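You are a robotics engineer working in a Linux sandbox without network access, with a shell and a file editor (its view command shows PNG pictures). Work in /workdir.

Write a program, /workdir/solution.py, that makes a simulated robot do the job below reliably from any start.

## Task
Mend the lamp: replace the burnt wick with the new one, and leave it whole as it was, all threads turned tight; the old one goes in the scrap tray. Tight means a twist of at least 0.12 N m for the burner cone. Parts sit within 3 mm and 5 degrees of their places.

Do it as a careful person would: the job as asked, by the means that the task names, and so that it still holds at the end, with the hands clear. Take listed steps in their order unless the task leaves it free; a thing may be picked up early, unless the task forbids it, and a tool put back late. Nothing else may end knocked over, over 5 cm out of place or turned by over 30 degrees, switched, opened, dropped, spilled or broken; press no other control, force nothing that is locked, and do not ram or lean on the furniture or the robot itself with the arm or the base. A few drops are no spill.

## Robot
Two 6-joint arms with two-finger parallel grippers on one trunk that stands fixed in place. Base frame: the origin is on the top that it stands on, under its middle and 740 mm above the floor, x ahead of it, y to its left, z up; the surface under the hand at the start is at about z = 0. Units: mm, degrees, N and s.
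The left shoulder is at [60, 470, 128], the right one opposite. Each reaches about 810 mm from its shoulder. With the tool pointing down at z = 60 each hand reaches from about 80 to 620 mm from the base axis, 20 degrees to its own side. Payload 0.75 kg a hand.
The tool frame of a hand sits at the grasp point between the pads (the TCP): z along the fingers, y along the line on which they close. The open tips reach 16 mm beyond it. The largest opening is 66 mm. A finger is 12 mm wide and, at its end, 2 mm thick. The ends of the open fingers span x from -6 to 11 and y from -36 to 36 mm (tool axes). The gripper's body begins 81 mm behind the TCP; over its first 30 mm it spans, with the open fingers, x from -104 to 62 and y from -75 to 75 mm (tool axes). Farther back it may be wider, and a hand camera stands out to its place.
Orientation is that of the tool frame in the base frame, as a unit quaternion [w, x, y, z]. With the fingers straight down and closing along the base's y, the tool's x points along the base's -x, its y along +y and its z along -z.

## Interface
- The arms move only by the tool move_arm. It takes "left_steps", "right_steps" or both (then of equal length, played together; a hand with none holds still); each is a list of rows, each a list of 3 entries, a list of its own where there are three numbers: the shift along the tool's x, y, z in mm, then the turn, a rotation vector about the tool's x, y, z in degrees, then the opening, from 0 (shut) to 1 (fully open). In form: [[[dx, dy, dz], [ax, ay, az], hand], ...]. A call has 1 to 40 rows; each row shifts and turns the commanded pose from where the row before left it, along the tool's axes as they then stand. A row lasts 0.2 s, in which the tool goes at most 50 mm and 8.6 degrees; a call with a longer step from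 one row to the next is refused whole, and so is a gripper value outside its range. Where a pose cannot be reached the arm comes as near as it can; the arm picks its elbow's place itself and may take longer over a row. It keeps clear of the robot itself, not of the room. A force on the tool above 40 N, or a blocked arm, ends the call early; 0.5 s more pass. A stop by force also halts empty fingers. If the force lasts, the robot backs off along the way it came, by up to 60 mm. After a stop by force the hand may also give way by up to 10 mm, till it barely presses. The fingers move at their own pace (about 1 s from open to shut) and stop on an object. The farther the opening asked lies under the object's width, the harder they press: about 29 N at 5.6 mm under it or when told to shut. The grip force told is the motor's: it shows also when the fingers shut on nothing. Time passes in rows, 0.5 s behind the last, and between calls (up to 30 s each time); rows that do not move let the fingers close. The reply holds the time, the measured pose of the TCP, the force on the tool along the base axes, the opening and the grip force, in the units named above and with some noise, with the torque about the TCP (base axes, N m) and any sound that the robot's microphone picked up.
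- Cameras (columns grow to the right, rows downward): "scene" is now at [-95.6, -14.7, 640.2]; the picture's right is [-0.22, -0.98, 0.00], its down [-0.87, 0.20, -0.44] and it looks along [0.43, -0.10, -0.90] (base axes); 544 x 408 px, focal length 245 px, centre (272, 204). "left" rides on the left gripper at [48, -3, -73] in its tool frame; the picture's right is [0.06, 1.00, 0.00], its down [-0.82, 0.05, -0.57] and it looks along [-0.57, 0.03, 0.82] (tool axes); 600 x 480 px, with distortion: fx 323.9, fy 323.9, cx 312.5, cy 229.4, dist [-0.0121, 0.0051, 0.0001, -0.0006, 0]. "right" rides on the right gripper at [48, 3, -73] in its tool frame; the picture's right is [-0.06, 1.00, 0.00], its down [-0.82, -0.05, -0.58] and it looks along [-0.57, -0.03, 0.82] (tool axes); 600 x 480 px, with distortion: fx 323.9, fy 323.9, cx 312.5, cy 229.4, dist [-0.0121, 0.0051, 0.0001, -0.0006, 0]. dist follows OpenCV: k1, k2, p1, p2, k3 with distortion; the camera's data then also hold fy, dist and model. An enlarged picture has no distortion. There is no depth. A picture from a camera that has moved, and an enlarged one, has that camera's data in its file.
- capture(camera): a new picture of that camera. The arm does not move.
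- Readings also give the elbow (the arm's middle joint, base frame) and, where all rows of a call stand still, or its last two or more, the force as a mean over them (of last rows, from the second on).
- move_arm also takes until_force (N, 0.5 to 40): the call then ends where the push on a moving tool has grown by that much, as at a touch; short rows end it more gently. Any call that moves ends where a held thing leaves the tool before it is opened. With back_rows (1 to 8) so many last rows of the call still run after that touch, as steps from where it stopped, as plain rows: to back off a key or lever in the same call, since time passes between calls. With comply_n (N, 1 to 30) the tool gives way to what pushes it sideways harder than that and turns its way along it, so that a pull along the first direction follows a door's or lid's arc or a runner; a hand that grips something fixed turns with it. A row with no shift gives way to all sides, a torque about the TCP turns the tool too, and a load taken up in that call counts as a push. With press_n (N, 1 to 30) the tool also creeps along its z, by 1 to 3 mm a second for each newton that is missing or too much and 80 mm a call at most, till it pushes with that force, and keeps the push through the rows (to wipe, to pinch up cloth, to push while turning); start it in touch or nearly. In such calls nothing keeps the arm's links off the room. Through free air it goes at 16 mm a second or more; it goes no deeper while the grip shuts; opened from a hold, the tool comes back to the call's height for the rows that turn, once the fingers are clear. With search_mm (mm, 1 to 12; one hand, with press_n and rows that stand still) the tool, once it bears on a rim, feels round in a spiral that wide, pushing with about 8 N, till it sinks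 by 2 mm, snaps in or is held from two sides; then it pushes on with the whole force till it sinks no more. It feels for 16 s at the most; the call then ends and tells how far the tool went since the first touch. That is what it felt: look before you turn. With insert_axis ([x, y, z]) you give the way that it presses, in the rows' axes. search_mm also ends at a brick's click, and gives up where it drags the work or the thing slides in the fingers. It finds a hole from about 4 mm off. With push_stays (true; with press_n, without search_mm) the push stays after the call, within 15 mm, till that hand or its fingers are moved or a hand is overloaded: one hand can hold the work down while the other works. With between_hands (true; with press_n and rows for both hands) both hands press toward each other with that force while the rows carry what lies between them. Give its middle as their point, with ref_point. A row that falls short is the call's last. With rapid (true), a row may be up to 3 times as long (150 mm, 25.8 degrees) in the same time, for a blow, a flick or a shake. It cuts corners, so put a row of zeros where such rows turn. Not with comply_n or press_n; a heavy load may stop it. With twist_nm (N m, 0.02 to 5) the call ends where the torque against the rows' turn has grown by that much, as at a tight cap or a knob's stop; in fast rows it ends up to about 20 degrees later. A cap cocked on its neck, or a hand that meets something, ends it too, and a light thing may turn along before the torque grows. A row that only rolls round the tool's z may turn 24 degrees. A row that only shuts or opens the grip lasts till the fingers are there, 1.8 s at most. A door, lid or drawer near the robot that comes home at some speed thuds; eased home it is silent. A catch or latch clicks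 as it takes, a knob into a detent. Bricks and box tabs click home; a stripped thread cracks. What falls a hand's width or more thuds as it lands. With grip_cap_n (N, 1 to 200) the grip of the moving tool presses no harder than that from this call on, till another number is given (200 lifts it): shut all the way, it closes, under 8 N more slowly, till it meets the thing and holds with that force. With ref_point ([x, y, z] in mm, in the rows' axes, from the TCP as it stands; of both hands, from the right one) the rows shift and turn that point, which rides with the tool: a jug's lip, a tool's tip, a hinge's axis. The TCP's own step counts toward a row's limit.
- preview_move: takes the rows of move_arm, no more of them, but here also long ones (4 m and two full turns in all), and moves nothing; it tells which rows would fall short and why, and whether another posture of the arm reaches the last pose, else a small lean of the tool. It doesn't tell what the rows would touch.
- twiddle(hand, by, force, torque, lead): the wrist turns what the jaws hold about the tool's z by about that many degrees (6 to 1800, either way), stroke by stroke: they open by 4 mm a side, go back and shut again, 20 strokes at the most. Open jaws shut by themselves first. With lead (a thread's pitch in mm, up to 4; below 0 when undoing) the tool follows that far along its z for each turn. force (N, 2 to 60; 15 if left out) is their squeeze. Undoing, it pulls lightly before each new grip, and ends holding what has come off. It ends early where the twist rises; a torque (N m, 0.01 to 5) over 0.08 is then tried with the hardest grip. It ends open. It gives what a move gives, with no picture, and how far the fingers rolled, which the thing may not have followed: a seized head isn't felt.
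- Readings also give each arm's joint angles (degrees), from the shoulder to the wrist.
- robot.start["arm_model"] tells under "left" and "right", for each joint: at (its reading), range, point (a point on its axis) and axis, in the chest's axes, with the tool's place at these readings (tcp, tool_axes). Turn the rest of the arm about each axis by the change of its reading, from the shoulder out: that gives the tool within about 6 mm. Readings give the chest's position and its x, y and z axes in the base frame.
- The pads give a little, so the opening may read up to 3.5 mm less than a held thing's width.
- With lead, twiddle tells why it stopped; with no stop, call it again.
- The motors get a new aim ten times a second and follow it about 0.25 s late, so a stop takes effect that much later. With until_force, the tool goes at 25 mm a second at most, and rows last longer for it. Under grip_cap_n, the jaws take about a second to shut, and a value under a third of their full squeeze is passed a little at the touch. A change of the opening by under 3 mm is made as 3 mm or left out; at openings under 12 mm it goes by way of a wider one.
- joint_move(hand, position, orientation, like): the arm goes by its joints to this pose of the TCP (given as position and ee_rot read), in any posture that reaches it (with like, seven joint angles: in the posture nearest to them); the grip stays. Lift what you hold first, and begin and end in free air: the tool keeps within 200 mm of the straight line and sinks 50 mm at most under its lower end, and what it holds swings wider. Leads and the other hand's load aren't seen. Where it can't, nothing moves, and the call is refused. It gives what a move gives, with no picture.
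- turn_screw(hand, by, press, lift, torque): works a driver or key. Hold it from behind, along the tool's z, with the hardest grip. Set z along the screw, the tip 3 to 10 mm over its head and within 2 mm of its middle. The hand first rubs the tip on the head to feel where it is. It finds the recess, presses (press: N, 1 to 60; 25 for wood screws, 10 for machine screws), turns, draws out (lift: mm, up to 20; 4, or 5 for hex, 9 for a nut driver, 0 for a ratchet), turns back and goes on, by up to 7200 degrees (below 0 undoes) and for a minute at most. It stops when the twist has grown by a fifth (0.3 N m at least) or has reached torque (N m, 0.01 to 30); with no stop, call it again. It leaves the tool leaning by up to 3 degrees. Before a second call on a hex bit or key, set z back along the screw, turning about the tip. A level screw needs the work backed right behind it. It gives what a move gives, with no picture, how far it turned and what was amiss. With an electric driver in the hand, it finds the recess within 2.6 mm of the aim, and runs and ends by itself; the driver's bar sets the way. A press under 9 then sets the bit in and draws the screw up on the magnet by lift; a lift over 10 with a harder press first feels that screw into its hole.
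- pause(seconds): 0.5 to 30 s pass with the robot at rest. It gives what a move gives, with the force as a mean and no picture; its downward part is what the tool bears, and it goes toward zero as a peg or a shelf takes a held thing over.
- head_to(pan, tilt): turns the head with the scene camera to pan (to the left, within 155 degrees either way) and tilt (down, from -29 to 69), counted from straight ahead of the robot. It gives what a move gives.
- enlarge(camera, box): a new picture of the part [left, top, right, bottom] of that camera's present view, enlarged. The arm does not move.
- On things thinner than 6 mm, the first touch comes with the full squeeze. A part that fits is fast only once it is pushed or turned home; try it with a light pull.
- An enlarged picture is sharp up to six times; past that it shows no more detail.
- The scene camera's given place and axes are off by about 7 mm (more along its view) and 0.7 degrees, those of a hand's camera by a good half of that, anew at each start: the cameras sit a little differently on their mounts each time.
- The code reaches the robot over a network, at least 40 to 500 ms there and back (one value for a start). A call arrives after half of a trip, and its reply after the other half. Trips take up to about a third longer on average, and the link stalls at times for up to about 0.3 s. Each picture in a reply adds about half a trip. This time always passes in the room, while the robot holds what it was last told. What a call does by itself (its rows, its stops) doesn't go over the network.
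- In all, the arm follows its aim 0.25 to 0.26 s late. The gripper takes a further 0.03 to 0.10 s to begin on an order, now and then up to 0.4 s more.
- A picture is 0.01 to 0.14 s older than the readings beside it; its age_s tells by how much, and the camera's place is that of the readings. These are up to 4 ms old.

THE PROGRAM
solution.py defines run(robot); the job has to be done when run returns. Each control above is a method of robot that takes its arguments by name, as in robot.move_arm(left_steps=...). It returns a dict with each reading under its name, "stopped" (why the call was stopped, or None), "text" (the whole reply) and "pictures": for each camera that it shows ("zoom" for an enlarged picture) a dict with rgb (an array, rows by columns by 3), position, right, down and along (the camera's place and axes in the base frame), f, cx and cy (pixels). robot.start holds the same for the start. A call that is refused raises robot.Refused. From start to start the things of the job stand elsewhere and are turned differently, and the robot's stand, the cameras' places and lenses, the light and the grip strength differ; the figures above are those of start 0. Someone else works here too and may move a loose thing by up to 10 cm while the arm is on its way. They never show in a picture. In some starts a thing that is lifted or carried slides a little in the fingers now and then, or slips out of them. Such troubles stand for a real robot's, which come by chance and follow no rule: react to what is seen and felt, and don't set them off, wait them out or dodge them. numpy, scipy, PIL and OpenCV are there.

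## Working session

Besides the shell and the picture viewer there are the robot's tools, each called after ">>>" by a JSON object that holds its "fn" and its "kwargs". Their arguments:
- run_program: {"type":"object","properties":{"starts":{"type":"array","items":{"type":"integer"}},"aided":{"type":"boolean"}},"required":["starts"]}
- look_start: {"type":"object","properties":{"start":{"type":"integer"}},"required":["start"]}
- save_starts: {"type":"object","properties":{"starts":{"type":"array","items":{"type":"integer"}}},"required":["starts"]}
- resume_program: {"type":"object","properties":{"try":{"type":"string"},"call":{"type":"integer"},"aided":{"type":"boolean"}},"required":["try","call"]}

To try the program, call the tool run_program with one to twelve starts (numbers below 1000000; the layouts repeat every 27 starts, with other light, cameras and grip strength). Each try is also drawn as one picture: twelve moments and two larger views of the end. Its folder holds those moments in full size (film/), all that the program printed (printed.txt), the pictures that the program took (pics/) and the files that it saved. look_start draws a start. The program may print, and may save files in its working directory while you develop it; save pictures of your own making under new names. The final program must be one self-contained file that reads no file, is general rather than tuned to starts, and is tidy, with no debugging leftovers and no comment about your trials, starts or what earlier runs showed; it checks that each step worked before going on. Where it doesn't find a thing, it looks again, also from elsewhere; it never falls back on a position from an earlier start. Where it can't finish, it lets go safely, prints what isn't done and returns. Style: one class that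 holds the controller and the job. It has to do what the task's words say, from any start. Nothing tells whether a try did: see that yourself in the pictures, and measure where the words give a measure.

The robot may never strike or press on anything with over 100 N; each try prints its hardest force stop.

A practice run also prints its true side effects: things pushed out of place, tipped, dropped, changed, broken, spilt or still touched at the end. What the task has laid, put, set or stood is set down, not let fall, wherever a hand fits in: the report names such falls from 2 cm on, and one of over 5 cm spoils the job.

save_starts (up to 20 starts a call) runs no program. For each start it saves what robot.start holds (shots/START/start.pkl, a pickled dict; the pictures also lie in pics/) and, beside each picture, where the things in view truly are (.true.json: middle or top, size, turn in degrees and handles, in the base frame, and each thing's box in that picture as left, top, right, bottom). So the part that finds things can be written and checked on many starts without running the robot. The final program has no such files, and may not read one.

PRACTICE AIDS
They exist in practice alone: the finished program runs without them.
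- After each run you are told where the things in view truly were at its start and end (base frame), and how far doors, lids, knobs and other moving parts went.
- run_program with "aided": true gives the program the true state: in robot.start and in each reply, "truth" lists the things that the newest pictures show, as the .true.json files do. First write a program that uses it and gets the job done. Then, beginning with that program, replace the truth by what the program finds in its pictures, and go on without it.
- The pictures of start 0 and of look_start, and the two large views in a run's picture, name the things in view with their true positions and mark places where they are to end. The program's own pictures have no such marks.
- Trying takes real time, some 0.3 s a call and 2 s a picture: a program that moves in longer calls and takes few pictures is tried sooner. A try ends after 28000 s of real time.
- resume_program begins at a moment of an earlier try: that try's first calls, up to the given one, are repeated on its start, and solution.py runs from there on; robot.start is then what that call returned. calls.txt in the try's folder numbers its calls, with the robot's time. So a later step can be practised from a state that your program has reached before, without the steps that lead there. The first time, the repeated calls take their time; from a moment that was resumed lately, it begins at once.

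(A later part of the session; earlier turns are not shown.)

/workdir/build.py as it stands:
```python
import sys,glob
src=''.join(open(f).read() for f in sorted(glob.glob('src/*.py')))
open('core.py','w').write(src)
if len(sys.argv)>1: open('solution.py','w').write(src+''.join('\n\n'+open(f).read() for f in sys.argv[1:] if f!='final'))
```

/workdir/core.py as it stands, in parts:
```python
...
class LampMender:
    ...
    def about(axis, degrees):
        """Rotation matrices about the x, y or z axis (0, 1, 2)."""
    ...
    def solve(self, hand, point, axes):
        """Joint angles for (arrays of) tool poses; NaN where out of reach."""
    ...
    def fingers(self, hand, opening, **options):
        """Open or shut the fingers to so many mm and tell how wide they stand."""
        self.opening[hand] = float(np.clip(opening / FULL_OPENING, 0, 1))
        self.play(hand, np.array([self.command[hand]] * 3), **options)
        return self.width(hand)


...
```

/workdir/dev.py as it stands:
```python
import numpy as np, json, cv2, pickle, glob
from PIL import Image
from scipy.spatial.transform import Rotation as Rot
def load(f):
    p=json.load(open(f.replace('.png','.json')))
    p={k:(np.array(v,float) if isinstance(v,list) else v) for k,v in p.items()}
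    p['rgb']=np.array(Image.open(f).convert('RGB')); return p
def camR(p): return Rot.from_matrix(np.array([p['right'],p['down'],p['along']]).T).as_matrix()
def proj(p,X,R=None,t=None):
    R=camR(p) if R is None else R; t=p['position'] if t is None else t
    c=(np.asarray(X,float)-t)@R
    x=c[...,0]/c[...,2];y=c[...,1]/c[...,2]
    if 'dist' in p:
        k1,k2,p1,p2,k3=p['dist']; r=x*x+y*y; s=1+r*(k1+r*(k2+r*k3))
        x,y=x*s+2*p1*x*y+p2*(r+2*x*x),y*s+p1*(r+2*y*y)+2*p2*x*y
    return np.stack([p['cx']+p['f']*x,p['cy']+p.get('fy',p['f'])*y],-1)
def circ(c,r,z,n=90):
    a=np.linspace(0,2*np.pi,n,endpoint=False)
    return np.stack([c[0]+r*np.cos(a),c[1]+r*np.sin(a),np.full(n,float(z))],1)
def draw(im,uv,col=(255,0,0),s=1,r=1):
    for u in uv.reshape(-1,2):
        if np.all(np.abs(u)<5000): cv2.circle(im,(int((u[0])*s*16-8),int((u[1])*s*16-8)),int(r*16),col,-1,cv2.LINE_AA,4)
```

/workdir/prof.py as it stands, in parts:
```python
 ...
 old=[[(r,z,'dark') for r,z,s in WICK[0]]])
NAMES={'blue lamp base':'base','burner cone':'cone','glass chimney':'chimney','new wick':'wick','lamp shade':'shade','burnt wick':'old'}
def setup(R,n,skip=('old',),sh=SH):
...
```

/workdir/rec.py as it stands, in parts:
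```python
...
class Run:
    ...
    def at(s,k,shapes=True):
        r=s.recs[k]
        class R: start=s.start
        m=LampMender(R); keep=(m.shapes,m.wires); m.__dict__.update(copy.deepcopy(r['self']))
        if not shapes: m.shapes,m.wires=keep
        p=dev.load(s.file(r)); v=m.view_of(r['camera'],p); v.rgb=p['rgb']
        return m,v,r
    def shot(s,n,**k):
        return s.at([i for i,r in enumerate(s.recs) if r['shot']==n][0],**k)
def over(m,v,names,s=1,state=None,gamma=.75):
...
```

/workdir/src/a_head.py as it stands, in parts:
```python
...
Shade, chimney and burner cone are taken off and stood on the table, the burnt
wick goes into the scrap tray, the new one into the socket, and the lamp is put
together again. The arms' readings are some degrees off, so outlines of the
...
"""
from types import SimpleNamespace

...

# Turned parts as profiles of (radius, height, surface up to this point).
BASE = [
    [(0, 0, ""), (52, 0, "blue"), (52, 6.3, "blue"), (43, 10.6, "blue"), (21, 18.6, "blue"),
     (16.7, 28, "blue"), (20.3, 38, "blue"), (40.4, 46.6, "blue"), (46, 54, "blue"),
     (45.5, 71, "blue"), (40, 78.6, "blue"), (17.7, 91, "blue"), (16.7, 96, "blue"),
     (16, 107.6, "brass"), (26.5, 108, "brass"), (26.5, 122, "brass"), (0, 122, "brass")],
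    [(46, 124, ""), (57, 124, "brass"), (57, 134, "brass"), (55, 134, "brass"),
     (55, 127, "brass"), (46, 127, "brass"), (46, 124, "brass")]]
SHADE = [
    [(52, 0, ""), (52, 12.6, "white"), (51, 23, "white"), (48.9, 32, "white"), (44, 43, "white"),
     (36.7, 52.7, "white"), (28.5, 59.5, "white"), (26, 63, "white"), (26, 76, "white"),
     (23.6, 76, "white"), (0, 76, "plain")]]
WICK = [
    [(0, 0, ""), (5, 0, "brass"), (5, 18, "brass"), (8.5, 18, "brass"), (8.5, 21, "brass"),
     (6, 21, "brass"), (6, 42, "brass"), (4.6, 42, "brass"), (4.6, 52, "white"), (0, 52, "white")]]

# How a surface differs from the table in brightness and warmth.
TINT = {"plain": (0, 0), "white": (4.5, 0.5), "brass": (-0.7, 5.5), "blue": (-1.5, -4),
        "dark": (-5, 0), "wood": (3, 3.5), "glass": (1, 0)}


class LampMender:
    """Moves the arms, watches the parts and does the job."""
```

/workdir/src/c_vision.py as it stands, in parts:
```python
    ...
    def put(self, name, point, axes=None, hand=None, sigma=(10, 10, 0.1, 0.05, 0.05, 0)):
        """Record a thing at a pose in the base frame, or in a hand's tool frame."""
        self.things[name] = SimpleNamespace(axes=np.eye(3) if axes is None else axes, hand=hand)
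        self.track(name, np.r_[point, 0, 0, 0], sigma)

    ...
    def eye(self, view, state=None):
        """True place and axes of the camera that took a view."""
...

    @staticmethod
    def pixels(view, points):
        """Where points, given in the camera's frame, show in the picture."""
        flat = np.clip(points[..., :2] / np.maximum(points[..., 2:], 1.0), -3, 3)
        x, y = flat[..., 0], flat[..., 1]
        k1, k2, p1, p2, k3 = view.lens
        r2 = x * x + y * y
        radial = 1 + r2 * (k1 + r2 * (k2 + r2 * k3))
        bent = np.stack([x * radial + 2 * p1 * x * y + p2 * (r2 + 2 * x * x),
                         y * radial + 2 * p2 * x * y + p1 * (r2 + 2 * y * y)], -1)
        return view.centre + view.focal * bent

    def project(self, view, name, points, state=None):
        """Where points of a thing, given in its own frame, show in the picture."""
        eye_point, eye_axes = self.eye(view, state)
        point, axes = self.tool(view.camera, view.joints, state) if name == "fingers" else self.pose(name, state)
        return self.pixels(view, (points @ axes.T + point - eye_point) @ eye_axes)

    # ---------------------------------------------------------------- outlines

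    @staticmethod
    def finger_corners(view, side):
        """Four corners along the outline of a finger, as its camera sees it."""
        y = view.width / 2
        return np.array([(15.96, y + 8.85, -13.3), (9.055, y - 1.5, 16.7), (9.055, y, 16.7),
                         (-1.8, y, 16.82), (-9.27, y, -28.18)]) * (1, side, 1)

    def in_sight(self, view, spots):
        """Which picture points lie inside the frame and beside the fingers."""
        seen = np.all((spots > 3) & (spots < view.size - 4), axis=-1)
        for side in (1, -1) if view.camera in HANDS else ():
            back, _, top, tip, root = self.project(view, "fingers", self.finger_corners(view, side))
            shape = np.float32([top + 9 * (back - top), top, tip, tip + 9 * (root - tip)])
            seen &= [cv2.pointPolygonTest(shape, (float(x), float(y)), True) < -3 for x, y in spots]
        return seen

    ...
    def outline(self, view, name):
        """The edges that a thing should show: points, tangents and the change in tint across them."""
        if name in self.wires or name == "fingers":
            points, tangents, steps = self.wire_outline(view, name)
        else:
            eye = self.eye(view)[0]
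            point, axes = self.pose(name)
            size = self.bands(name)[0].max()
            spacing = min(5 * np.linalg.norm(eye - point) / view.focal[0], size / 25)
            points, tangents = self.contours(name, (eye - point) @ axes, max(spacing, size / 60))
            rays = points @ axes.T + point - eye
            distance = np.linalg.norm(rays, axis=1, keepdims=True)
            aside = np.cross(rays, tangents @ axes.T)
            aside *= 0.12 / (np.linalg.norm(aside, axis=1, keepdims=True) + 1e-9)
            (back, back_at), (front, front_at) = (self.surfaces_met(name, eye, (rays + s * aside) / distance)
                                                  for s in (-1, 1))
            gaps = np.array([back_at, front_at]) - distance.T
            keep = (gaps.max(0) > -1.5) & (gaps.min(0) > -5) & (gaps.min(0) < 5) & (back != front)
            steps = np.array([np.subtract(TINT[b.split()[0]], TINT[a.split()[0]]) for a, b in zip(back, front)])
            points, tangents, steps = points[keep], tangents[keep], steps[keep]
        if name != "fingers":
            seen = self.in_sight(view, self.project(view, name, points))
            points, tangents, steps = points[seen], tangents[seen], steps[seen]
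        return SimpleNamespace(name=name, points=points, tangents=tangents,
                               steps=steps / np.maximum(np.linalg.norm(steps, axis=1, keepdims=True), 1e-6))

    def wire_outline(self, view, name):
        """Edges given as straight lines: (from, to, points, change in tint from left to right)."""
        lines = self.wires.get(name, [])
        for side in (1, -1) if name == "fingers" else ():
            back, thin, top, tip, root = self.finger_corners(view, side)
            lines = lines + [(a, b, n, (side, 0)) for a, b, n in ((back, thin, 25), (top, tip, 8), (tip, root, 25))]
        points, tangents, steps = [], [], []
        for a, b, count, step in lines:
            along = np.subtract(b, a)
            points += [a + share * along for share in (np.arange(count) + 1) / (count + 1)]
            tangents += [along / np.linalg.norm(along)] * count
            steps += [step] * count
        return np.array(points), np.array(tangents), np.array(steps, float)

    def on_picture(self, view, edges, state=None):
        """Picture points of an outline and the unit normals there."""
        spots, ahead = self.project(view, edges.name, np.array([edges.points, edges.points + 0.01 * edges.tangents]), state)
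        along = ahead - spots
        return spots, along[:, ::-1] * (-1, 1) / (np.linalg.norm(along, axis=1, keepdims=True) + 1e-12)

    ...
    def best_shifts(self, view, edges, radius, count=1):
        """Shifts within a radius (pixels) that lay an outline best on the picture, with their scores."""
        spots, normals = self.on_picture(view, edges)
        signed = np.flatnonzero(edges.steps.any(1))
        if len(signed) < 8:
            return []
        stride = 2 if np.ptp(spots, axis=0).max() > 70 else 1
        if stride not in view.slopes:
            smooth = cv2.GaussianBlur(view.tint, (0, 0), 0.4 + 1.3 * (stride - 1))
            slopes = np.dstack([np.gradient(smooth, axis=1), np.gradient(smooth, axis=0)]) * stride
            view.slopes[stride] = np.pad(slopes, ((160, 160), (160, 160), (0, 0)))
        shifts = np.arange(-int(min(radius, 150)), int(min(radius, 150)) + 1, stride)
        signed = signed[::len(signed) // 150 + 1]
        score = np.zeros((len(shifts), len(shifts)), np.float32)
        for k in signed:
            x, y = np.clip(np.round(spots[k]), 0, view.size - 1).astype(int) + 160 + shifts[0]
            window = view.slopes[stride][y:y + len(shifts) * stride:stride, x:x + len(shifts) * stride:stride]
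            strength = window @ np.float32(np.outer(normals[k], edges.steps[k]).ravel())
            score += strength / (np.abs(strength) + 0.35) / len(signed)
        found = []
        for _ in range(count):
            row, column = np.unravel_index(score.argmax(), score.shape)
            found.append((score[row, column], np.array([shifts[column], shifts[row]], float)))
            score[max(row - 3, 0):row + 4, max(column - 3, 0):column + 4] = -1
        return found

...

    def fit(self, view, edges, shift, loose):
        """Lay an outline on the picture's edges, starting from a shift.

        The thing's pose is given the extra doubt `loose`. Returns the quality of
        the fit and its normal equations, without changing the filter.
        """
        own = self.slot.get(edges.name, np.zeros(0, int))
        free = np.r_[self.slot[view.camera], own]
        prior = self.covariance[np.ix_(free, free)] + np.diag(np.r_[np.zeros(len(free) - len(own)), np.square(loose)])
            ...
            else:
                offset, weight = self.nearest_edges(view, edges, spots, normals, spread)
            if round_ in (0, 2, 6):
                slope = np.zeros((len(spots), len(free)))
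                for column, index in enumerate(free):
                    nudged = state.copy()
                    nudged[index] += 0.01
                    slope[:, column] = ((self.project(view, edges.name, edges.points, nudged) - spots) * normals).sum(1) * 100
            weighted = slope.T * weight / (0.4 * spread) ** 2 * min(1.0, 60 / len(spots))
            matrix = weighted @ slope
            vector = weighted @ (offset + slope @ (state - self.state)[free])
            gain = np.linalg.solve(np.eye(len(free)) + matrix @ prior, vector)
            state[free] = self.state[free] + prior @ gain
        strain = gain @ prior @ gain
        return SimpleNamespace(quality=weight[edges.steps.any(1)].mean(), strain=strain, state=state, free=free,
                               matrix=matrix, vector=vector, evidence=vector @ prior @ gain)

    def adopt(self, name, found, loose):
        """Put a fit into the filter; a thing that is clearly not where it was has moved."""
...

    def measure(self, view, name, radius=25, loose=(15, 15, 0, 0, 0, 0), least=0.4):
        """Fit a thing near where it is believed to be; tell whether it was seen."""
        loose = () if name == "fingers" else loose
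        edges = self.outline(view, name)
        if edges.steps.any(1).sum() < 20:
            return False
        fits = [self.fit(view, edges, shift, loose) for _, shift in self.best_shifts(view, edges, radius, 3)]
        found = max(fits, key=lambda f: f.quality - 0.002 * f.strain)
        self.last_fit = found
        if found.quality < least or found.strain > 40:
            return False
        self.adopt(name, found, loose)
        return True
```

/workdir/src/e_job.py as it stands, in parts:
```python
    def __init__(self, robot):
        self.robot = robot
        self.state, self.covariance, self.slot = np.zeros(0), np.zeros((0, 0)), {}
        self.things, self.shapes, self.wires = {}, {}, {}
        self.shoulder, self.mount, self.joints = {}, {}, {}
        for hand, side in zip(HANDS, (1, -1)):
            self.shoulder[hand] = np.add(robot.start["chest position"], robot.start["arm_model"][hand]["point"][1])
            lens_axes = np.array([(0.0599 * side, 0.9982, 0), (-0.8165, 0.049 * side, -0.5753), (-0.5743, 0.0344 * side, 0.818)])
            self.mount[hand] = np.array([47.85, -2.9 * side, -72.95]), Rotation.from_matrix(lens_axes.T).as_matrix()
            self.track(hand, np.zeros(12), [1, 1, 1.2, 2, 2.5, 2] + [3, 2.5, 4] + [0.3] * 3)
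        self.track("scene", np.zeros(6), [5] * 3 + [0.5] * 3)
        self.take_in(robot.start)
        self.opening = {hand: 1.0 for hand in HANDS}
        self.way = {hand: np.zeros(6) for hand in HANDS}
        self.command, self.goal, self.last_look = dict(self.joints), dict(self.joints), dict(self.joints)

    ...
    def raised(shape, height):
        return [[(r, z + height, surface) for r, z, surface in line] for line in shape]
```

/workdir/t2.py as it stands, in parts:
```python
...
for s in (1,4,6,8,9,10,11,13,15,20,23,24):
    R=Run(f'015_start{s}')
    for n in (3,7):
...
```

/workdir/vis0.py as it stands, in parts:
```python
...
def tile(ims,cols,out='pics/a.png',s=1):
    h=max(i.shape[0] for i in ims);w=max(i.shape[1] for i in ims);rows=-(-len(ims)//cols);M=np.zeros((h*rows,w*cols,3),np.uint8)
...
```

View /workdir/pics/a.png

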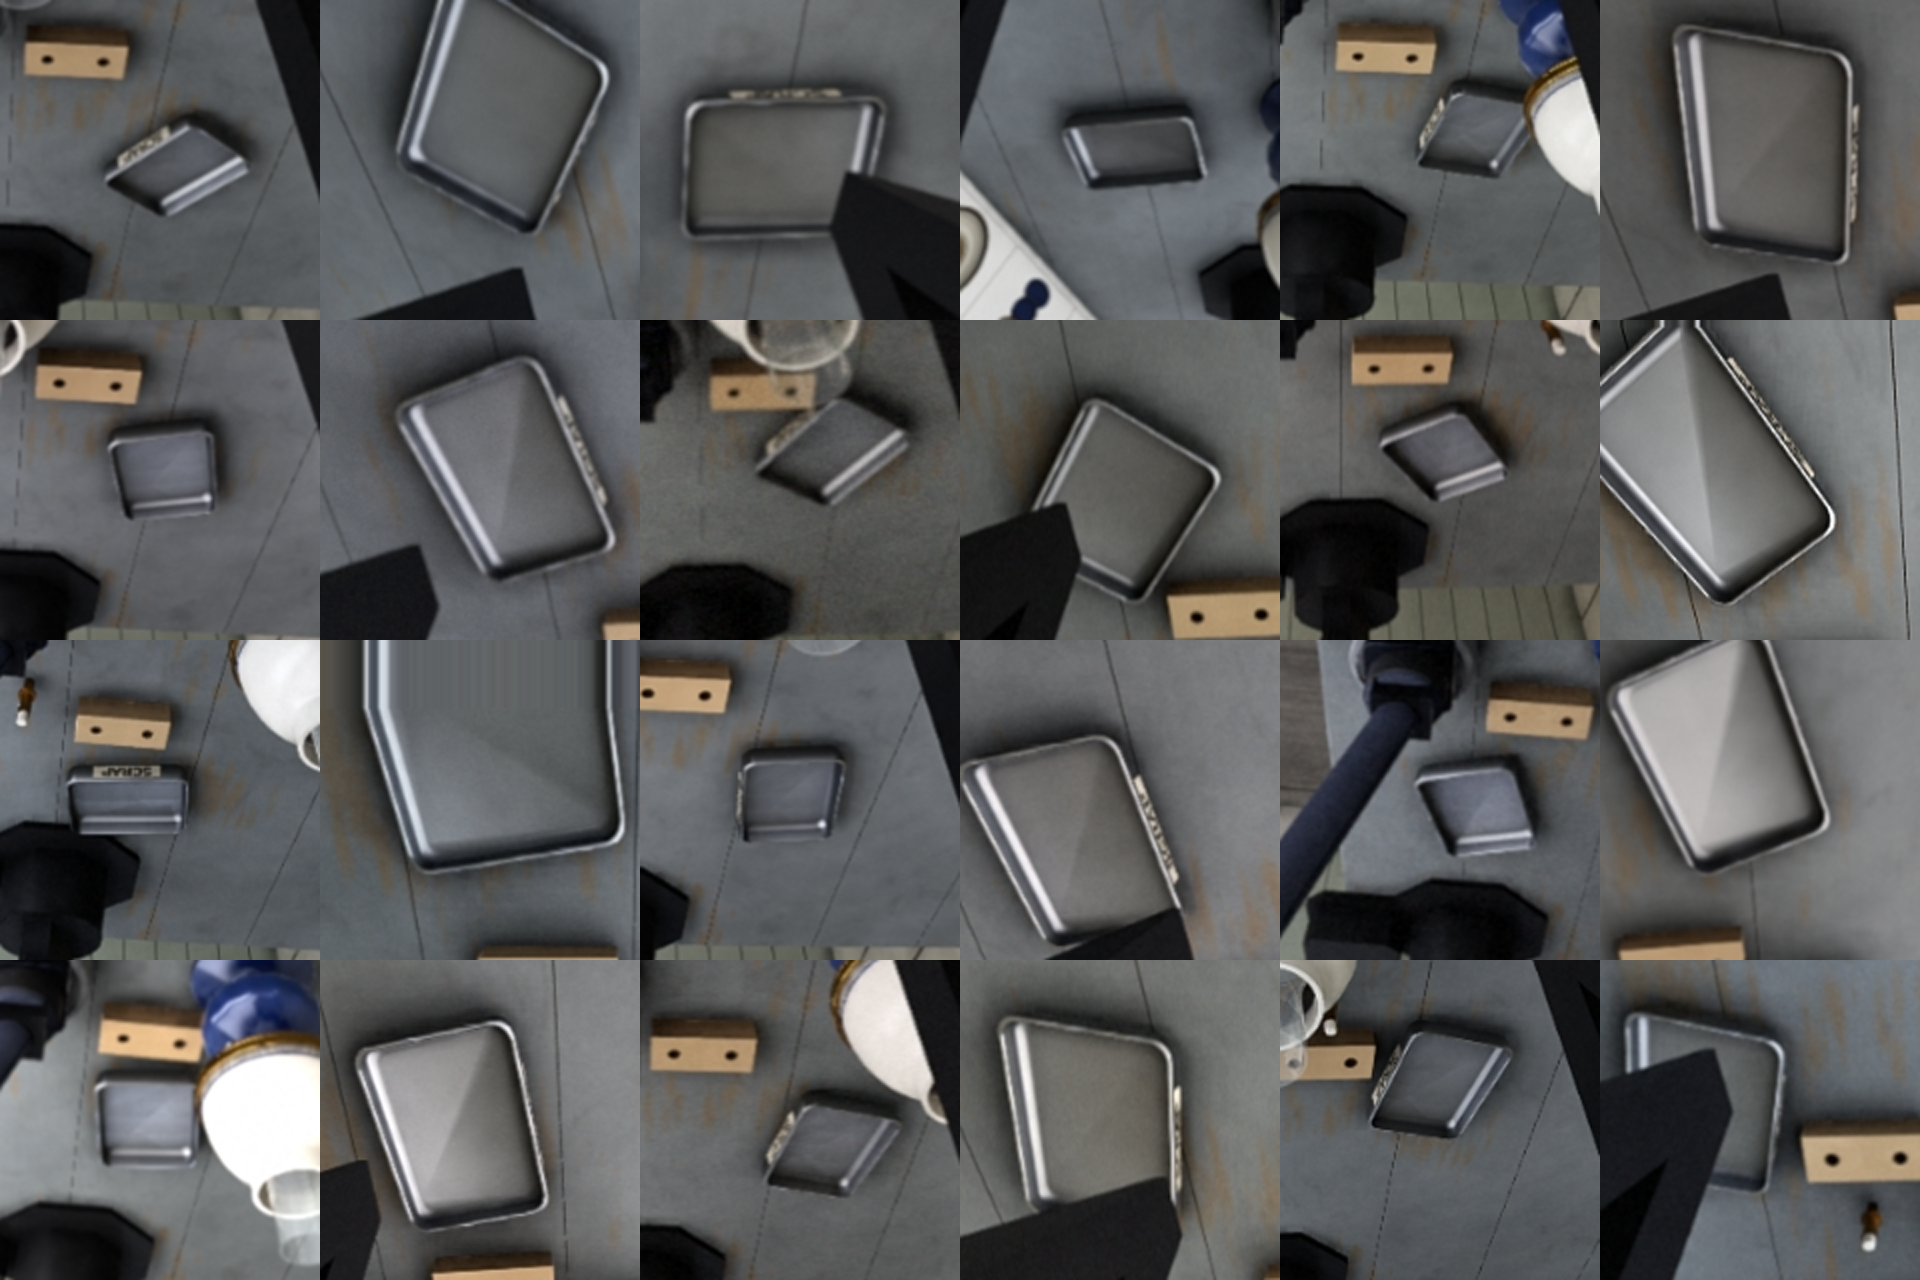

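```bash
cd /workdir && sed -n '/^def run/,$p' runs/014_start0/solution.py | cut -c1-220; sed -n '/^def run/,$p' runs/013_start0/solution.py | cut -c1-220 | head -70
```

```text
def run(robot):
    m = Dev.restore(robot, BLOB)
    try:
        explore(m)
    finally:
        m.dump()


def go(m, h, p, R=None, tag='go', **k):
    p = np.array(p, float)
    m.move(h, p, R, **k)
    m.tell(h, tag, p)


def truth(m, h):
    m.snap(h)
    print('    TRUTH', {k: (v.get('centre'), v.get('yaw'), v.get('tilt')) for k, v in m.robot.truth.items() if k in ('blue lamp base', 'burner cone')}, 'spin', m.joints[h][5].round(1))


def roll(m, h, deg, n, **k):
    m.take_in(m.robot.move_arm(**{h + '_steps': [[[0, 0, 0], [0, 0, deg / n], m.opening[h]]] * n}, **k))
    m.tell(h, 'roll')



def stroke(m, h, by, force, rise, n, **k):
    q = m.joints[h]
    p, A = m.tool(h)
    dq = m.joints_for(h, p + (0, 0, rise), A) - q
    dq[5] += by
    lead = m.push_lead(h, np.array([0, 0, -force]))
    m.play(h, np.array([q + lead + s * dq for s in np.r_[0, np.arange(1, n + 1) / n, 1]]), **k)
    m.tell(h, 'stroke')


def relax(m, h):
    m.play(h, np.array([m.joints[h] + WEIGHT_LEAD] * 2)); m.tell(h, 'relax')




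def press(m, h, p, D):
    m.follow(h, m.straight(h, np.array(p, float), D, 3), free=False); m.tell(h, 'press', p)
    relax(m, h)


def explore(m):
    h = 'left'
    hd = np.degrees(np.arctan2(139 - 470, 213 - 60))
    p, A = m.tool(h)
    go(m, h, p + (0, 0, 35), step=5)
    truth(m, h)
    spot = np.array([200, 20, 0.])
    D = m.pointing_down(-70)
    q = m.joints_for(h, spot + (0, 0, 185), D)
    m.follow(h, np.linspace(m.joints[h], q, 25)[1:])
    m.snap(h)
    go(m, h, spot + (0, 0, 45), D, step=20, within=1.5)
    m.snap(h)
    press(m, h, spot + (0, 0, 26), D)
    m.fingers(h, 60); m.tell(h, 'open')
    m.snap(h)
    go(m, h, spot + (0, 0, 70), D)
    m.snap(h)
    go(m, h, spot + (0, 0, 200), D)
    m.snap(h)
    D = m.pointing_down(hd)
    for z, dx in ((200, 60), (180, 30), (175, -3)):
        go(m, h, m.where('base') + (0, 0, z) + D @ (dx, 0, 0), D, within=1.5)
        m.measure(m.snap(h), 'base', 25, least=.3)
    m.fingers(h, 30)
    go(m, h, m.where('base') + (0, 0, 143) + D @ (-3, 0, 0), D, within=1, step=6)
    m.measure(m.snap(h), 'base', 25, least=.3)
    m.fingers(h, 0, grip_cap_n=15); m.tell(h, 'shut')
    m.snap(h)
    m.checkpoint('wick')
    p = m.tool(h)[0]
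    for dz in (4, 10, 25, 50):
        go(m, h, p + (0, 0, dz), D, step=4)
        m.snap(h)
        print({k: v.get('centre') for k, v in m.robot.truth.items()})
    for dx, hd2 in ((30, 0), (60, 0), (50, 70)):
        Dk = m.pointing_down(hd + hd2)
        go(m, h, m.where('base') + (0, 0, 190) + Dk @ (dx, 0, 0), Dk)
        m.measure(m.snap(h), 'base', 25, least=.3)
    go(m, h, [120, 0, 190], m.pointing_down(-84))
    m.snap(h)
    go(m, h, [110, -40, 120], m.pointing_down(-84))
    m.snap(h)
    go(m, h, [110, -70, 85], m.pointing_down(-84))
    m.snap(h)
    m.checkpoint('block')
    g = 'right'
    m.measure(m.snap(g), 'fingers', 30)
    go(m, h, [110, -30, 110], m.pointing_down(-84))
    for z, lean in ((120, 30), (70, 45)):
        q = m.joints_for(g, np.array([190, -170, z]), m.pointing_down(85, lean))
        m.follow(g, np.linspace(m.joints[g], q, 25)[1:]); m.tell(g, 'side')
        m.snap(g)
        m.view_of(g, m.robot.enlarge(camera=g, box=[150, 120, 450, 360])['pictures']['zoom'])
def run(robot):
    m = Dev.restore(robot, BLOB)
    try:
        explore(m)
    finally:
        m.dump()


def go(m, h, p, R=None, tag='go', **k):
    p = np.array(p, float)
    m.move(h, p, R, **k)
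    m.tell(h, tag, p)


def truth(m, h):
    m.snap(h)
    print('    TRUTH', {k: (v.get('centre'), v.get('yaw'), v.get('tilt')) for k, v in m.robot.truth.items() if k in ('blue lamp base', 'burner cone')}, 'spin', m.joints[h][5].round(1))


def roll(m, h, deg, n, **k):
    m.take_in(m.robot.move_arm(**{h + '_steps': [[[0, 0, 0], [0, 0, deg / n], m.opening[h]]] * n}, **k))
    m.tell(h, 'roll')



def stroke(m, h, by, force, rise, n, **k):
    q = m.joints[h]
    p, A = m.tool(h)
    dq = m.joints_for(h, p + (0, 0, rise), A) - q
    dq[5] += by
    lead = m.push_lead(h, np.array([0, 0, -force]))
    m.play(h, np.array([q + lead + s * dq for s in np.r_[0, np.arange(1, n + 1) / n, 1]]), **k)
    m.tell(h, 'stroke')


def relax(m, h):
    m.play(h, np.array([m.joints[h] + WEIGHT_LEAD] * 2)); m.tell(h, 'relax')



def explore(m):
    h = 'left'
    hd = np.degrees(np.arctan2(139 - 470, 213 - 60))
    go(m, h, m.tool(h)[0] + (0, 0, 25), step=6)
    for sp in (0, -75, -150, -30, 75, 150):
        q = m.joints_for(h, m.where('base') + (0, 0, 160), m.pointing_down(hd)); q[5] = sp
        m.follow(h, np.linspace(m.joints[h], q, 18)[1:]); m.tell(h, 'look')
        m.measure(m.snap(h), 'base', 25, least=.3)
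    for k in range(5):
        D = m.pointing_down(hd - 150)
        q = m.joints_for(h, m.where('base') + (0, 0, 142 + 1.6 * k), D)
        if k:
            m.fingers(h, 46); m.tell(h, 'open')
            m.follow(h, np.linspace(m.joints[h], q, 38)[1:]); m.tell(h, 'back')
            m.measure(m.snap(h), 'base', 25, least=.3)
        go(m, h, m.where('base') + (0, 0, 141.5 + 1.6 * min(k, 3)), D, within=.8, step=5)
        m.fingers(h, 0, grip_cap_n=200); m.tell(h, 'shut')
        truth(m, h)
        if k == 0:
            stroke(m, h, -40, 6, 0, 10)
            truth(m, h)
            relax(m, h)
        for j in range(3):
            q = m.joints[h].copy(); dq = m.joints_for(h, m.tool(h)[0] + (0, 0, .55), m.tool(h)[1]) - q; dq[5] -= 100 if k else 86
            m.play(h, np.array([q + WEIGHT_LEAD + s * dq for s in np.arange(1, 14) / 13])); m.tell(h, 'turn')
            truth(m, h)
        m.checkpoint('turned%d' % k)
    p = m.tool(h)[0]
    go(m, h, p + (0, 0, 8), step=3)
    truth(m, h)
```

```bash
cd /workdir && cat > t3.py <<'E'
from rec import *
ims=[]
for s,n in ((1,0),(4,0),(1,7),(1,8),(4,7),(9,0)):
    R=Run(f'015_start{s}')
    m,v,r=R.shot(n); T=R.recs[-1]['truth']['leaflet']; print(T)
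    m.put('t',np.r_[T['centre'][:2],0],m.about(2,T['yaw']))
    im=cv2.resize(v.rgb,None,fx=1.5,fy=1.5)
    for a,b in (((-210,-96.5,0),(210,-96.5,0)),((-210,96.5,0),(210,96.5,0)),((-210,-96.5,0),(-210,37,265)),((210,-96.5,0),(210,37,265)),((-210,37,265),(210,37,265))):
        dev.draw(im,m.project(v,'t',np.linspace(a,b,30))+.5,s=1.5,r=1)
    ims.append(im)
tile(ims,3,s=.7)
E
python3 t3.py
```

```text
{'name': 'leaflet', 'centre': [333.0, 275.0, 133.0], 'size': [420.0, 193.0, 265.0], 'yaw': -94.0, 'tilt': 0, 'foot_top_z': [0.0, 265.0]}
{'name': 'leaflet', 'centre': [445.0, 413.0, 133.0], 'size': [420.0, 193.0, 265.0], 'yaw': -76.0, 'tilt': 0, 'foot_top_z': [0.0, 265.0]}
{'name': 'leaflet', 'centre': [333.0, 275.0, 133.0], 'size': [420.0, 193.0, 265.0], 'yaw': -94.0, 'tilt': 0, 'foot_top_z': [0.0, 265.0]}
{'name': 'leaflet', 'centre': [333.0, 275.0, 133.0], 'size': [420.0, 193.0, 265.0], 'yaw': -94.0, 'tilt': 0, 'foot_top_z': [0.0, 265.0]}
{'name': 'leaflet', 'centre': [445.0, 413.0, 133.0], 'size': [420.0, 193.0, 265.0], 'yaw': -76.0, 'tilt': 0, 'foot_top_z': [0.0, 265.0]}
{'name': 'leaflet', 'centre': [354.0, 469.0, 133.0], 'size': [420.0, 193.0, 265.0], 'yaw': -100.0, 'tilt': 0, 'foot_top_z': [0.0, 265.0]}
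```

View /workdir/pics/a.png

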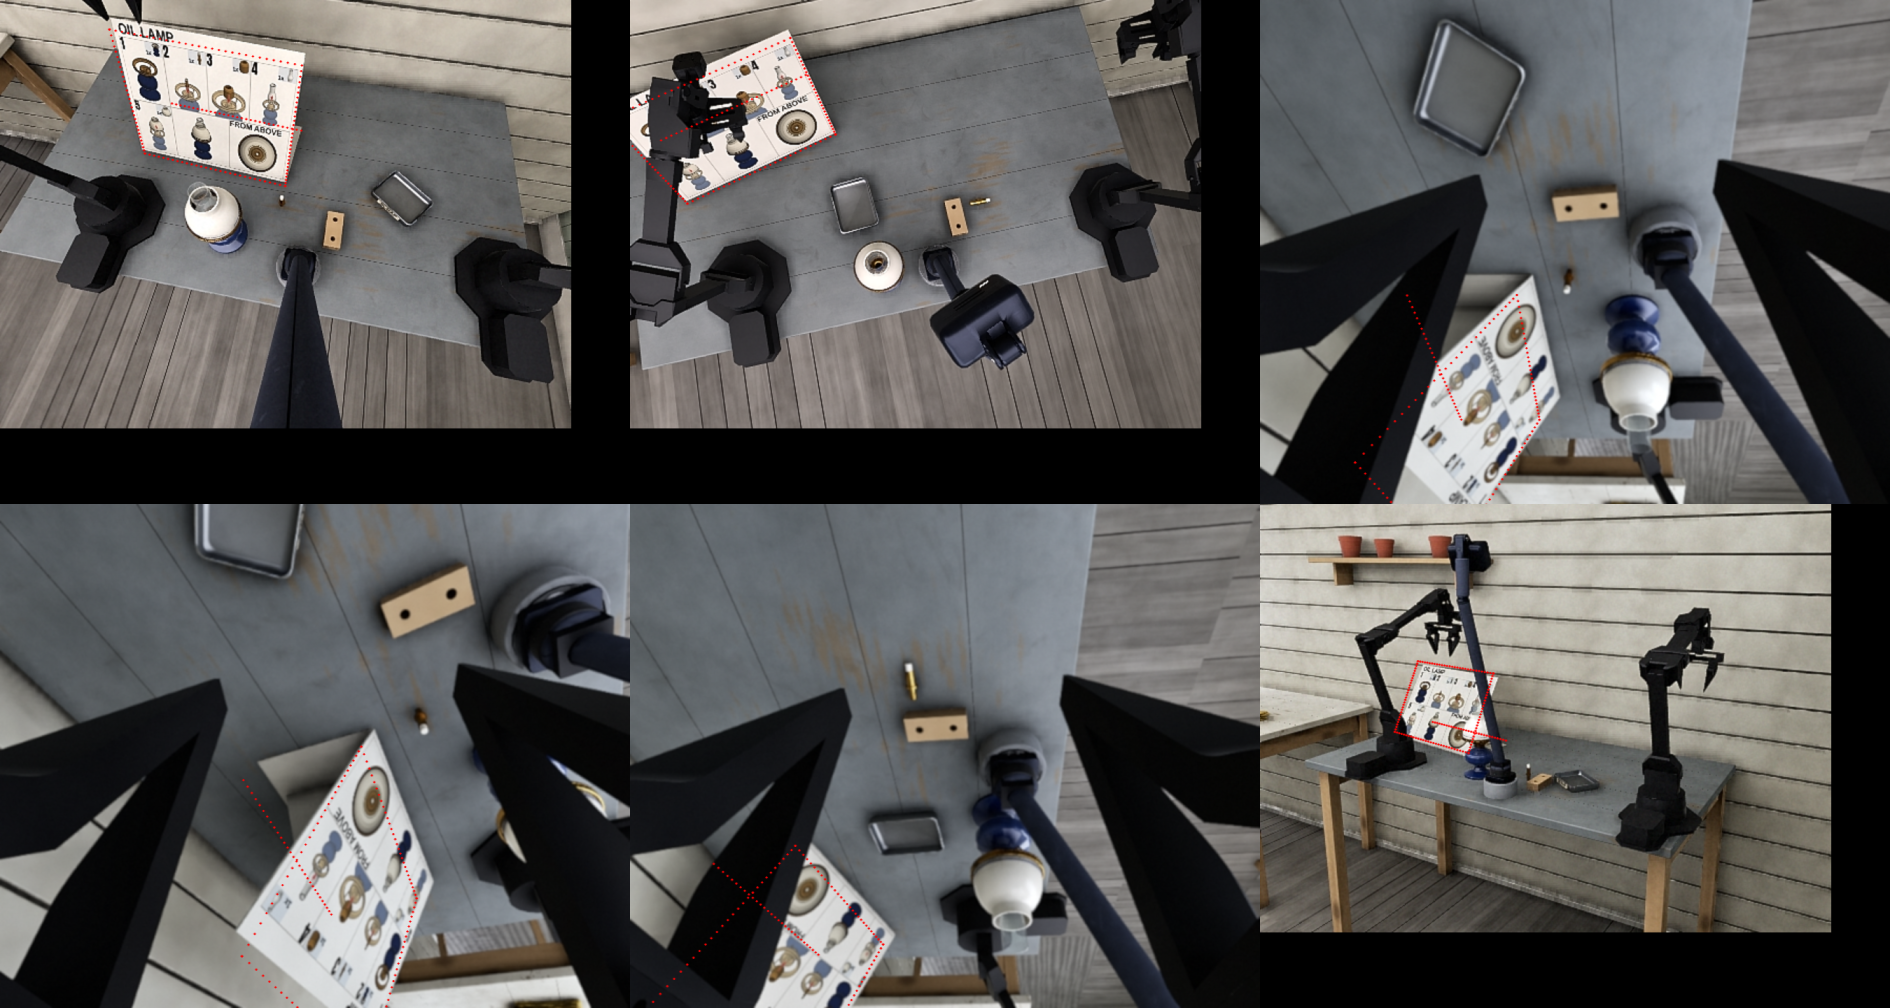

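```bash
cd /workdir && cp -r src src_old && python3 - <<'E'
import re
s=open('src/a_head.py').read()
i=s.index('# Turned parts as profiles'); j=s.index('# How a surface differs')
s=s[:i]+'''# Turned parts as profiles of (radius, height, surface up to this point).
WICK = [(0, 0, ""), (4.7, 0, "brass"), (4.7, 17.8, "brass"), (8.4, 17.8, "brass"), (8.4, 21, "brass"),
        (5.9, 21, "brass"), (5.9, 42, "brass"), (4.6, 42, "brass"), (4.6, 52, "white"), (0, 52, "white")]
PROFILES = {
    "lamp": [
        [(0, 0, ""), (52, 0, "blue"), (52, 6.3, "blue"), (43, 10.6, "blue"), (21, 18.6, "blue"),
         (16.7, 28, "blue"), (20.3, 38, "blue"), (40.4, 46.6, "blue"), (46, 54, "blue"),
         (45.5, 71, "blue"), (40, 78.6, "blue"), (17.7, 91, "blue"), (16.7, 96, "blue"),
         (16, 107.6, "brass"), (26.5, 108, "brass"), (26.5, 122, "brass"), (0, 122, "brass")],
        [(46, 124, ""), (57, 124, "brass"), (57, 134, "brass"), (55, 134, "brass"),
         (55, 127, "brass"), (46, 127, "brass"), (46, 124, "brass")]],
    "shade": [
        [(52, 0, ""), (52, 12.6, "white"), (51, 23, "white"), (48.9, 32, "white"), (44, 43, "white"),
         (36.7, 52.7, "white"), (28.5, 59.5, "white"), (26, 63, "white"), (26, 76, "white"),
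         (23.6, 76, "white"), (0, 76, "plain")]],
    "chimney": [
        [(23, 0, ""), (23, 10, "glass"), (27, 22, "glass"), (29, 35, "glass"), (26.5, 50, "glass"),
         (20, 68, "glass"), (17, 85, "glass"), (17, 124.5, "glass"), (17.5, 125, "glass")]],
    "cone": [
        [(0, 0, ""), (17, 0, "brass"), (17, 20, "brass"), (16.2, 24, "brass"), (13.5, 29, "brass"),
         (9.1, 32, "brass"), (7.3, 31, "brass"), (0, 31, "dark")]],
    "new wick": [WICK],
    "burnt wick": [[(r, z, "dark") for r, z, _ in WICK]]}
SEAT = {"new wick": 100, "burnt wick": 100, "cone": 112, "chimney": 112, "shade": 127}

# Square things as faces: half length, (y, z) of two long sides, tint inside against outside.
FACES = {
    "tray": [(65, (-50, 22), (50, 22), (1, 0)), (61.5, (-46.5, 22), (46.5, 22), (-1, 0))],
    "block": [(40, (-18, 25), (18, 25), (3, 3.5))],
    "leaflet": [(210, (-95, 2), (92, 265), (1, 0.1))]}

# The part of the table on which things are sought: x and y limits.
BENCH = (-40, 440), (-380, 560)

'''+s[j:]
open('src/a_head.py','w').write(s)

s=open('src/c_vision.py').read()
s=s.replace('''        if name in self.wires or name == "fingers":''','''        if name in FACES or name == "fingers":''')
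i=s.index('    def wire_outline'); j=s.index('    def on_picture')
s=s[:i]+'''    def wire_outline(self, view, name):
        """Points, tangents and steps in tint along the straight edges of a square thing or the fingers."""
        lines = []
        for side in (1, -1) if name == "fingers" else ():
            back, thin, top, tip, root = self.finger_corners(view, side)
            lines += [(a, b, n, (side, 0)) for a, b, n in ((back, thin, 25), (top, tip, 8), (tip, root, 25))]
        for half, front, back, tint in FACES.get(name, ()):
            corners = np.array([(-half, *front), (half, *front), (half, *back), (-half, *back)])
            lines += [(corners[k - 1], corners[k], 24 // len(FACES[name]), np.negative(tint)) for k in range(4)]
        points, tangents, steps = [], [], []
        for a, b, count, step in lines:
            points += [a + share * (b - a) for share in (np.arange(count) + 1) / (count + 1)]
            tangents += [(b - a) / np.linalg.norm(b - a)] * count
            steps += [step] * count
        return np.array(points), np.array(tangents), np.array(steps, float)

'''+s[j:]
s=s.replace('''            weighted = slope.T * weight / (0.4 * spread) ** 2 * min(1.0, 60 / len(spots))
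''','''            weight_of = weight / (0.4 * spread) ** 2 * min(1.0, 60 / len(spots))
            flaws = self.picture_flaws(spots, normals, edges)
            weighted, flawed = slope.T * weight_of, flaws.T * weight_of
            weighted -= weighted @ flaws @ np.linalg.solve(flawed @ flaws + np.eye(flaws.shape[1]), flawed)
''')
s=s.replace('''    def fit(self, view''','''    @staticmethod
    def picture_flaws(spots, normals, edges):
        """Edge shifts that blur, bloom and an imperfect model cause without any change of pose."""
        spread = 0.005 * (spots - spots.mean(0))
        return np.c_[0.25 * normals, normals * spread[:, :1], normals * spread[:, 1:], 0.3 * edges.steps[:, 0]]

    def fit(self, view''')
s+='''
    def search(self, views, name, stances, cell):
        """Seek a thing all over the bench; return likely poses, the best first.

        Stances are the (height, axes) in which the thing may rest on the table.
        """
        loose = (cell, cell, 0, 0, 0, 15 * (len(stances) > 1))
        guesses, found = [], []
        for view in views:
            for x, y in product(*(np.arange(low + cell / 2, high, cell) for low, high in BENCH)):
                radius = view.focal[0] * (0.6 * cell / np.linalg.norm(self.eye(view)[0] - (x, y, 50)) + self.wobble(view))
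                for height, axes in stances:
                    self.put(name, (x, y, height), axes)
                    edges = self.outline(view, name)
                    guesses += [(score * self.share_seen(edges), view, (x, y, height), axes, edges, shift)
                                for score, shift in self.best_shifts(view, edges, radius)]
        for _, view, point, axes, edges, shift in sorted(guesses, key=lambda guess: -guess[0])[:40]:
            self.put(name, point, axes)
            pose = self.pose(name, self.fit(view, edges, shift, loose).state)
            if all(np.linalg.norm(pose[0] - other[1][0]) > 12 or np.trace(pose[1].T @ other[1][1]) < 2.9 for other in found):
                self.put(name, *pose)
                fits = [self.best_fit(each, name, 6 + each.focal[0] * self.wobble(each), loose) for each in views]
                merits = sorted([fit.merit for fit in fits if fit] + [0, 0])
                found.append((merits[-1] + 0.5 * merits[-2], pose))
        del self.things[name]
        return sorted(found, key=lambda each: -each[0])

    def wobble(self, view):
        """How far, in radians, a camera's line of sight may be off."""
        slot = self.slot[view.camera]
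        turns = np.zeros((3, len(slot)))
        for column, index in enumerate(slot):
            nudged = self.state.copy()
            nudged[index] += 1
            turns[:, column] = self.eye(view, nudged)[1][:, 2] - self.eye(view)[1][:, 2]
        return 2 * np.sqrt(np.trace(turns @ self.covariance[np.ix_(slot, slot)] @ turns.T))
'''
i=s.index('    def measure('); j=s.index('    def search(')
s=s[:i]+'''    @staticmethod
    def share_seen(edges):
        return np.sqrt(min(edges.steps.any(1).sum() / edges.full, 1))

    def best_fit(self, view, name, radius, loose):
        """The best fit of a thing within a radius (pixels) of where it is believed to be, if it is in sight."""
        edges = self.outline(view, name)
        fits = [self.fit(view, edges, shift, loose) for _, shift in self.best_shifts(view, edges, radius, 3)]
        return max(fits, key=lambda fit: fit.merit, default=None)

    def measure(self, view, name, radius=25, loose=(15, 15, 0, 0, 0, 0), least=0.35):
        """Fit a thing near where it is believed to be; tell whether it was seen."""
        loose = () if name == "fingers" else loose
        found = self.best_fit(view, name, radius, loose)
        self.last_fit = found
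        if not found or found.merit < least:
            return False
        self.adopt(name, found, loose)
        return True

'''+s[j:]
s=s.replace('if len(signed) < 8:','if len(signed) < 20:')
s=s.replace('''        strain = gain @ prior @ gain
        return SimpleNamespace(quality=weight[edges.steps.any(1)].mean(), strain=strain, state=state, free=free,
                               matrix=matrix, vector=vector, evidence=vector @ prior @ gain)''','''        quality, strain = weight[edges.steps.any(1)].mean(), gain @ prior @ gain
        return SimpleNamespace(merit=quality * self.share_seen(edges) - 0.003 * strain, quality=quality, strain=strain,
                               state=state, free=free, matrix=matrix, vector=vector, evidence=vector @ prior @ gain)''')
s=s.replace('''        return SimpleNamespace(name=name, points=points, tangents=tangents,
''','''        return SimpleNamespace(name=name, points=points, tangents=tangents, full=70,
''')
open('src/c_vision.py','w').write(s)
s=open('src/a_head.py').read()
s=s.replace('from types import','from itertools import product\nfrom types import')
open('src/a_head.py','w').write(s)
s=open('src/e_job.py').read()
s=s.replace('self.things, self.shapes, self.wires = {}, {}, {}','self.things, self.shapes = {}, dict(PROFILES)')
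open('src/e_job.py','w').write(s)
E
sed -i "s/keep=(m.shapes,m.wires); /keep=m.shapes; /; s/if not shapes: m.shapes,m.wires=keep/if not shapes or not m.shapes: m.shapes=keep/" rec.py
python3 build.py
cat > t4.py <<'E'
from rec import *
import sys,time
for s in map(int,sys.argv[1:]):
    R=Run(f'015_start{s}')
    m=R.shot(8)[0]; T=R.recs[-1]['truth']
    V={n:R.shot(n)[1] for n in (0,2,3,4,7,8)}
    m.shapes['lamp']=PROFILES['lamp']+m.raised(PROFILES['shade'],127)+m.raised(PROFILES['chimney'],112)
    yaw=lambda a:[(0,m.about(2,y)) for y in a]
    views=[V[3],V[7],V[0]]
    for name,t,st,cell in (('lamp','blue lamp base',yaw([0]),80),('block',None,yaw(range(0,180,15)),160),('leaflet','leaflet',yaw(range(-130,-49,10)),80),('tray','scrap tray',yaw(range(0,180,10)),160),('new wick','new wick',yaw([0]),120)):
        t0=time.time()
        F=m.search(views,name,st,cell)
        m.put(name,*F[0][1]); qs=[]
        for v in views+[V[4],V[8]]:
            m.last_fit=None; ok=m.measure(v,name,6+v.focal[0]*m.wobble(v),loose=(20,20,0,0,0,8*(len(st)>1))); qs.append('%.2f/%.0f'%(m.last_fit.merit,m.last_fit.strain) if m.last_fit else '-')
        p,A=m.pose(name); tr=T[t].get('centre',T[t].get('top'))[:2] if t else (0,0)
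        far=[f for f in F if np.linalg.norm(f[1][0]-F[0][1][0])>40]
        print(s,name,'%.1fs'%(time.time()-t0),'merit %.2f next %.2f'%(F[0][0],far[0][0] if far else 0),'err',(p[:2]-tr).round(0),'yaw %.0f'%(np.degrees(np.arctan2(A[1,0],A[0,0]))-(T[t]['yaw'] if t else 0)),*qs,flush=True)
E
export OMP_NUM_THREADS=1 OPENBLAS_NUM_THREADS=1; (python3 t4.py 1 4 6 8 9 10 > o1.txt 2>&1 &  python3 t4.py 11 13 15 20 23 24 > o2.txt 2>&1; wait); cat o1.txt o2.txt
```

```text
1 lamp 5.9s merit 1.03 next 0.58 err [ 4. -4.] yaw 103 0.63/1 0.52/3 0.71/6 0.59/0 0.31/4
1 block 4.6s merit 0.71 next 0.71 err [ 268. -206.] yaw 142 0.26/3 0.46/1 0.48/1 0.32/2 0.45/0
1 leaflet 7.6s merit 0.70 next 0.58 err [-26.  -6.] yaw 1 - 0.45/1 0.48/4 0.32/1 0.24/2
1 tray 6.2s merit 0.98 next 0.66 err [6. 3.] yaw 181 0.42/1 0.70/0 0.55/4 0.49/0 0.55/0
Traceback (most recent call last):
  File "/workdir/t4.py", line 12, in <module>
    F=m.search(views,name,st,cell)
  File "/workdir/core.py", line 581, in search
    edges = self.outline(view, name)
  File "/workdir/core.py", line 421, in outline
    seen = self.in_sight(view, self.project(view, name, points))
  File "/workdir/core.py", line 332, in in_sight
    seen &= [cv2.pointPolygonTest(shape, (float(x), float(y)), True) < -3 for x, y in spots]
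TypeError: ufunc 'bitwise_and' not supported for the input types, and the inputs could not be safely coerced to any supported types according to the casting rule ''safe''
11 lamp 5.5s merit 1.01 next 1.00 err [ 8. -1.] yaw 96 0.70/1 0.52/3 0.63/0 0.60/1 0.53/2
11 block 4.1s merit 0.76 next 0.70 err [ 149. -331.] yaw 8 0.54/0 0.04/0 0.43/0 0.34/0 -
11 leaflet 8.6s merit 0.48 next 0.46 err [16. 21.] yaw 1 - 0.22/1 0.35/1 - 0.36/1
11 tray 6.8s merit 1.03 next 0.46 err [-3. -0.] yaw 179 0.35/1 0.72/0 0.62/1 0.27/0 -
Traceback (most recent call last):
  File "/workdir/t4.py", line 12, in <module>
    F=m.search(views,name,st,cell)
  File "/workdir/core.py", line 581, in search
    edges = self.outline(view, name)
  File "/workdir/core.py", line 421, in outline
    seen = self.in_sight(view, self.project(view, name, points))
  File "/workdir/core.py", line 332, in in_sight
    seen &= [cv2.pointPolygonTest(shape, (float(x), float(y)), True) < -3 for x, y in spots]
TypeError: ufunc 'bitwise_and' not supported for the input types, and the inputs could not be safely coerced to any supported types according to the casting rule ''safe''
```

```bash
cd /workdir && python3 - <<'E'
s=open('src/c_vision.py').read()
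s=s.replace('''            shape = np.float32([top + 9 * (back - top), top, tip, tip + 9 * (root - tip)])
            seen &= [cv2.pointPolygonTest(shape, (float(x), float(y)), True) < -3 for x, y in spots]
''','''            beyond = [side * (spots - a) @ ((b - a)[::-1] * (1, -1)) / np.linalg.norm(b - a)
                      for a, b in ((top, back), (tip, top), (root, tip))]
            seen &= np.max(beyond, axis=0) > 3
''')
open('src/c_vision.py','w').write(s)
s=open('src/a_head.py').read()
s=s.replace('(18, 25), (3, 3.5))','(18, 25), (0.2, 1))')
open('src/a_head.py','w').write(s)
E
python3 build.py
cat > t3.py <<'E'
from rec import *
ims=[]
for s in (1,11,6,8):
    R=Run(f'015_start{s}')
    m=R.shot(8)[0]; T=R.recs[-1]['truth']
    V={n:R.shot(n)[1] for n in (0,1,2,3,4,7,8)}
    m.shapes['lamp']=PROFILES['lamp']+m.raised(PROFILES['shade'],127)+m.raised(PROFILES['chimney'],112)
    m.put('lamp',np.r_[T['blue lamp base']['centre'][:2],0],sigma=(.3,.3,.1,.02,.02,0))
    for n in (0,3,7,4,8,2): print(m.measure(V[n],'lamp',50,loose=(0,)*6),end=' ')
    m.put('leaflet',np.r_[T['leaflet']['centre'][:2],0],m.about(2,T['leaflet']['yaw']))
    for n in (0,1,2,8):
        ims.append(over(m,V[n],['leaflet','lamp']))
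tile(ims,4,s=.8)
E
python3 t3.py
```

```text
True True True True False True True True True True True True True True True True True True True True True True False True 
```

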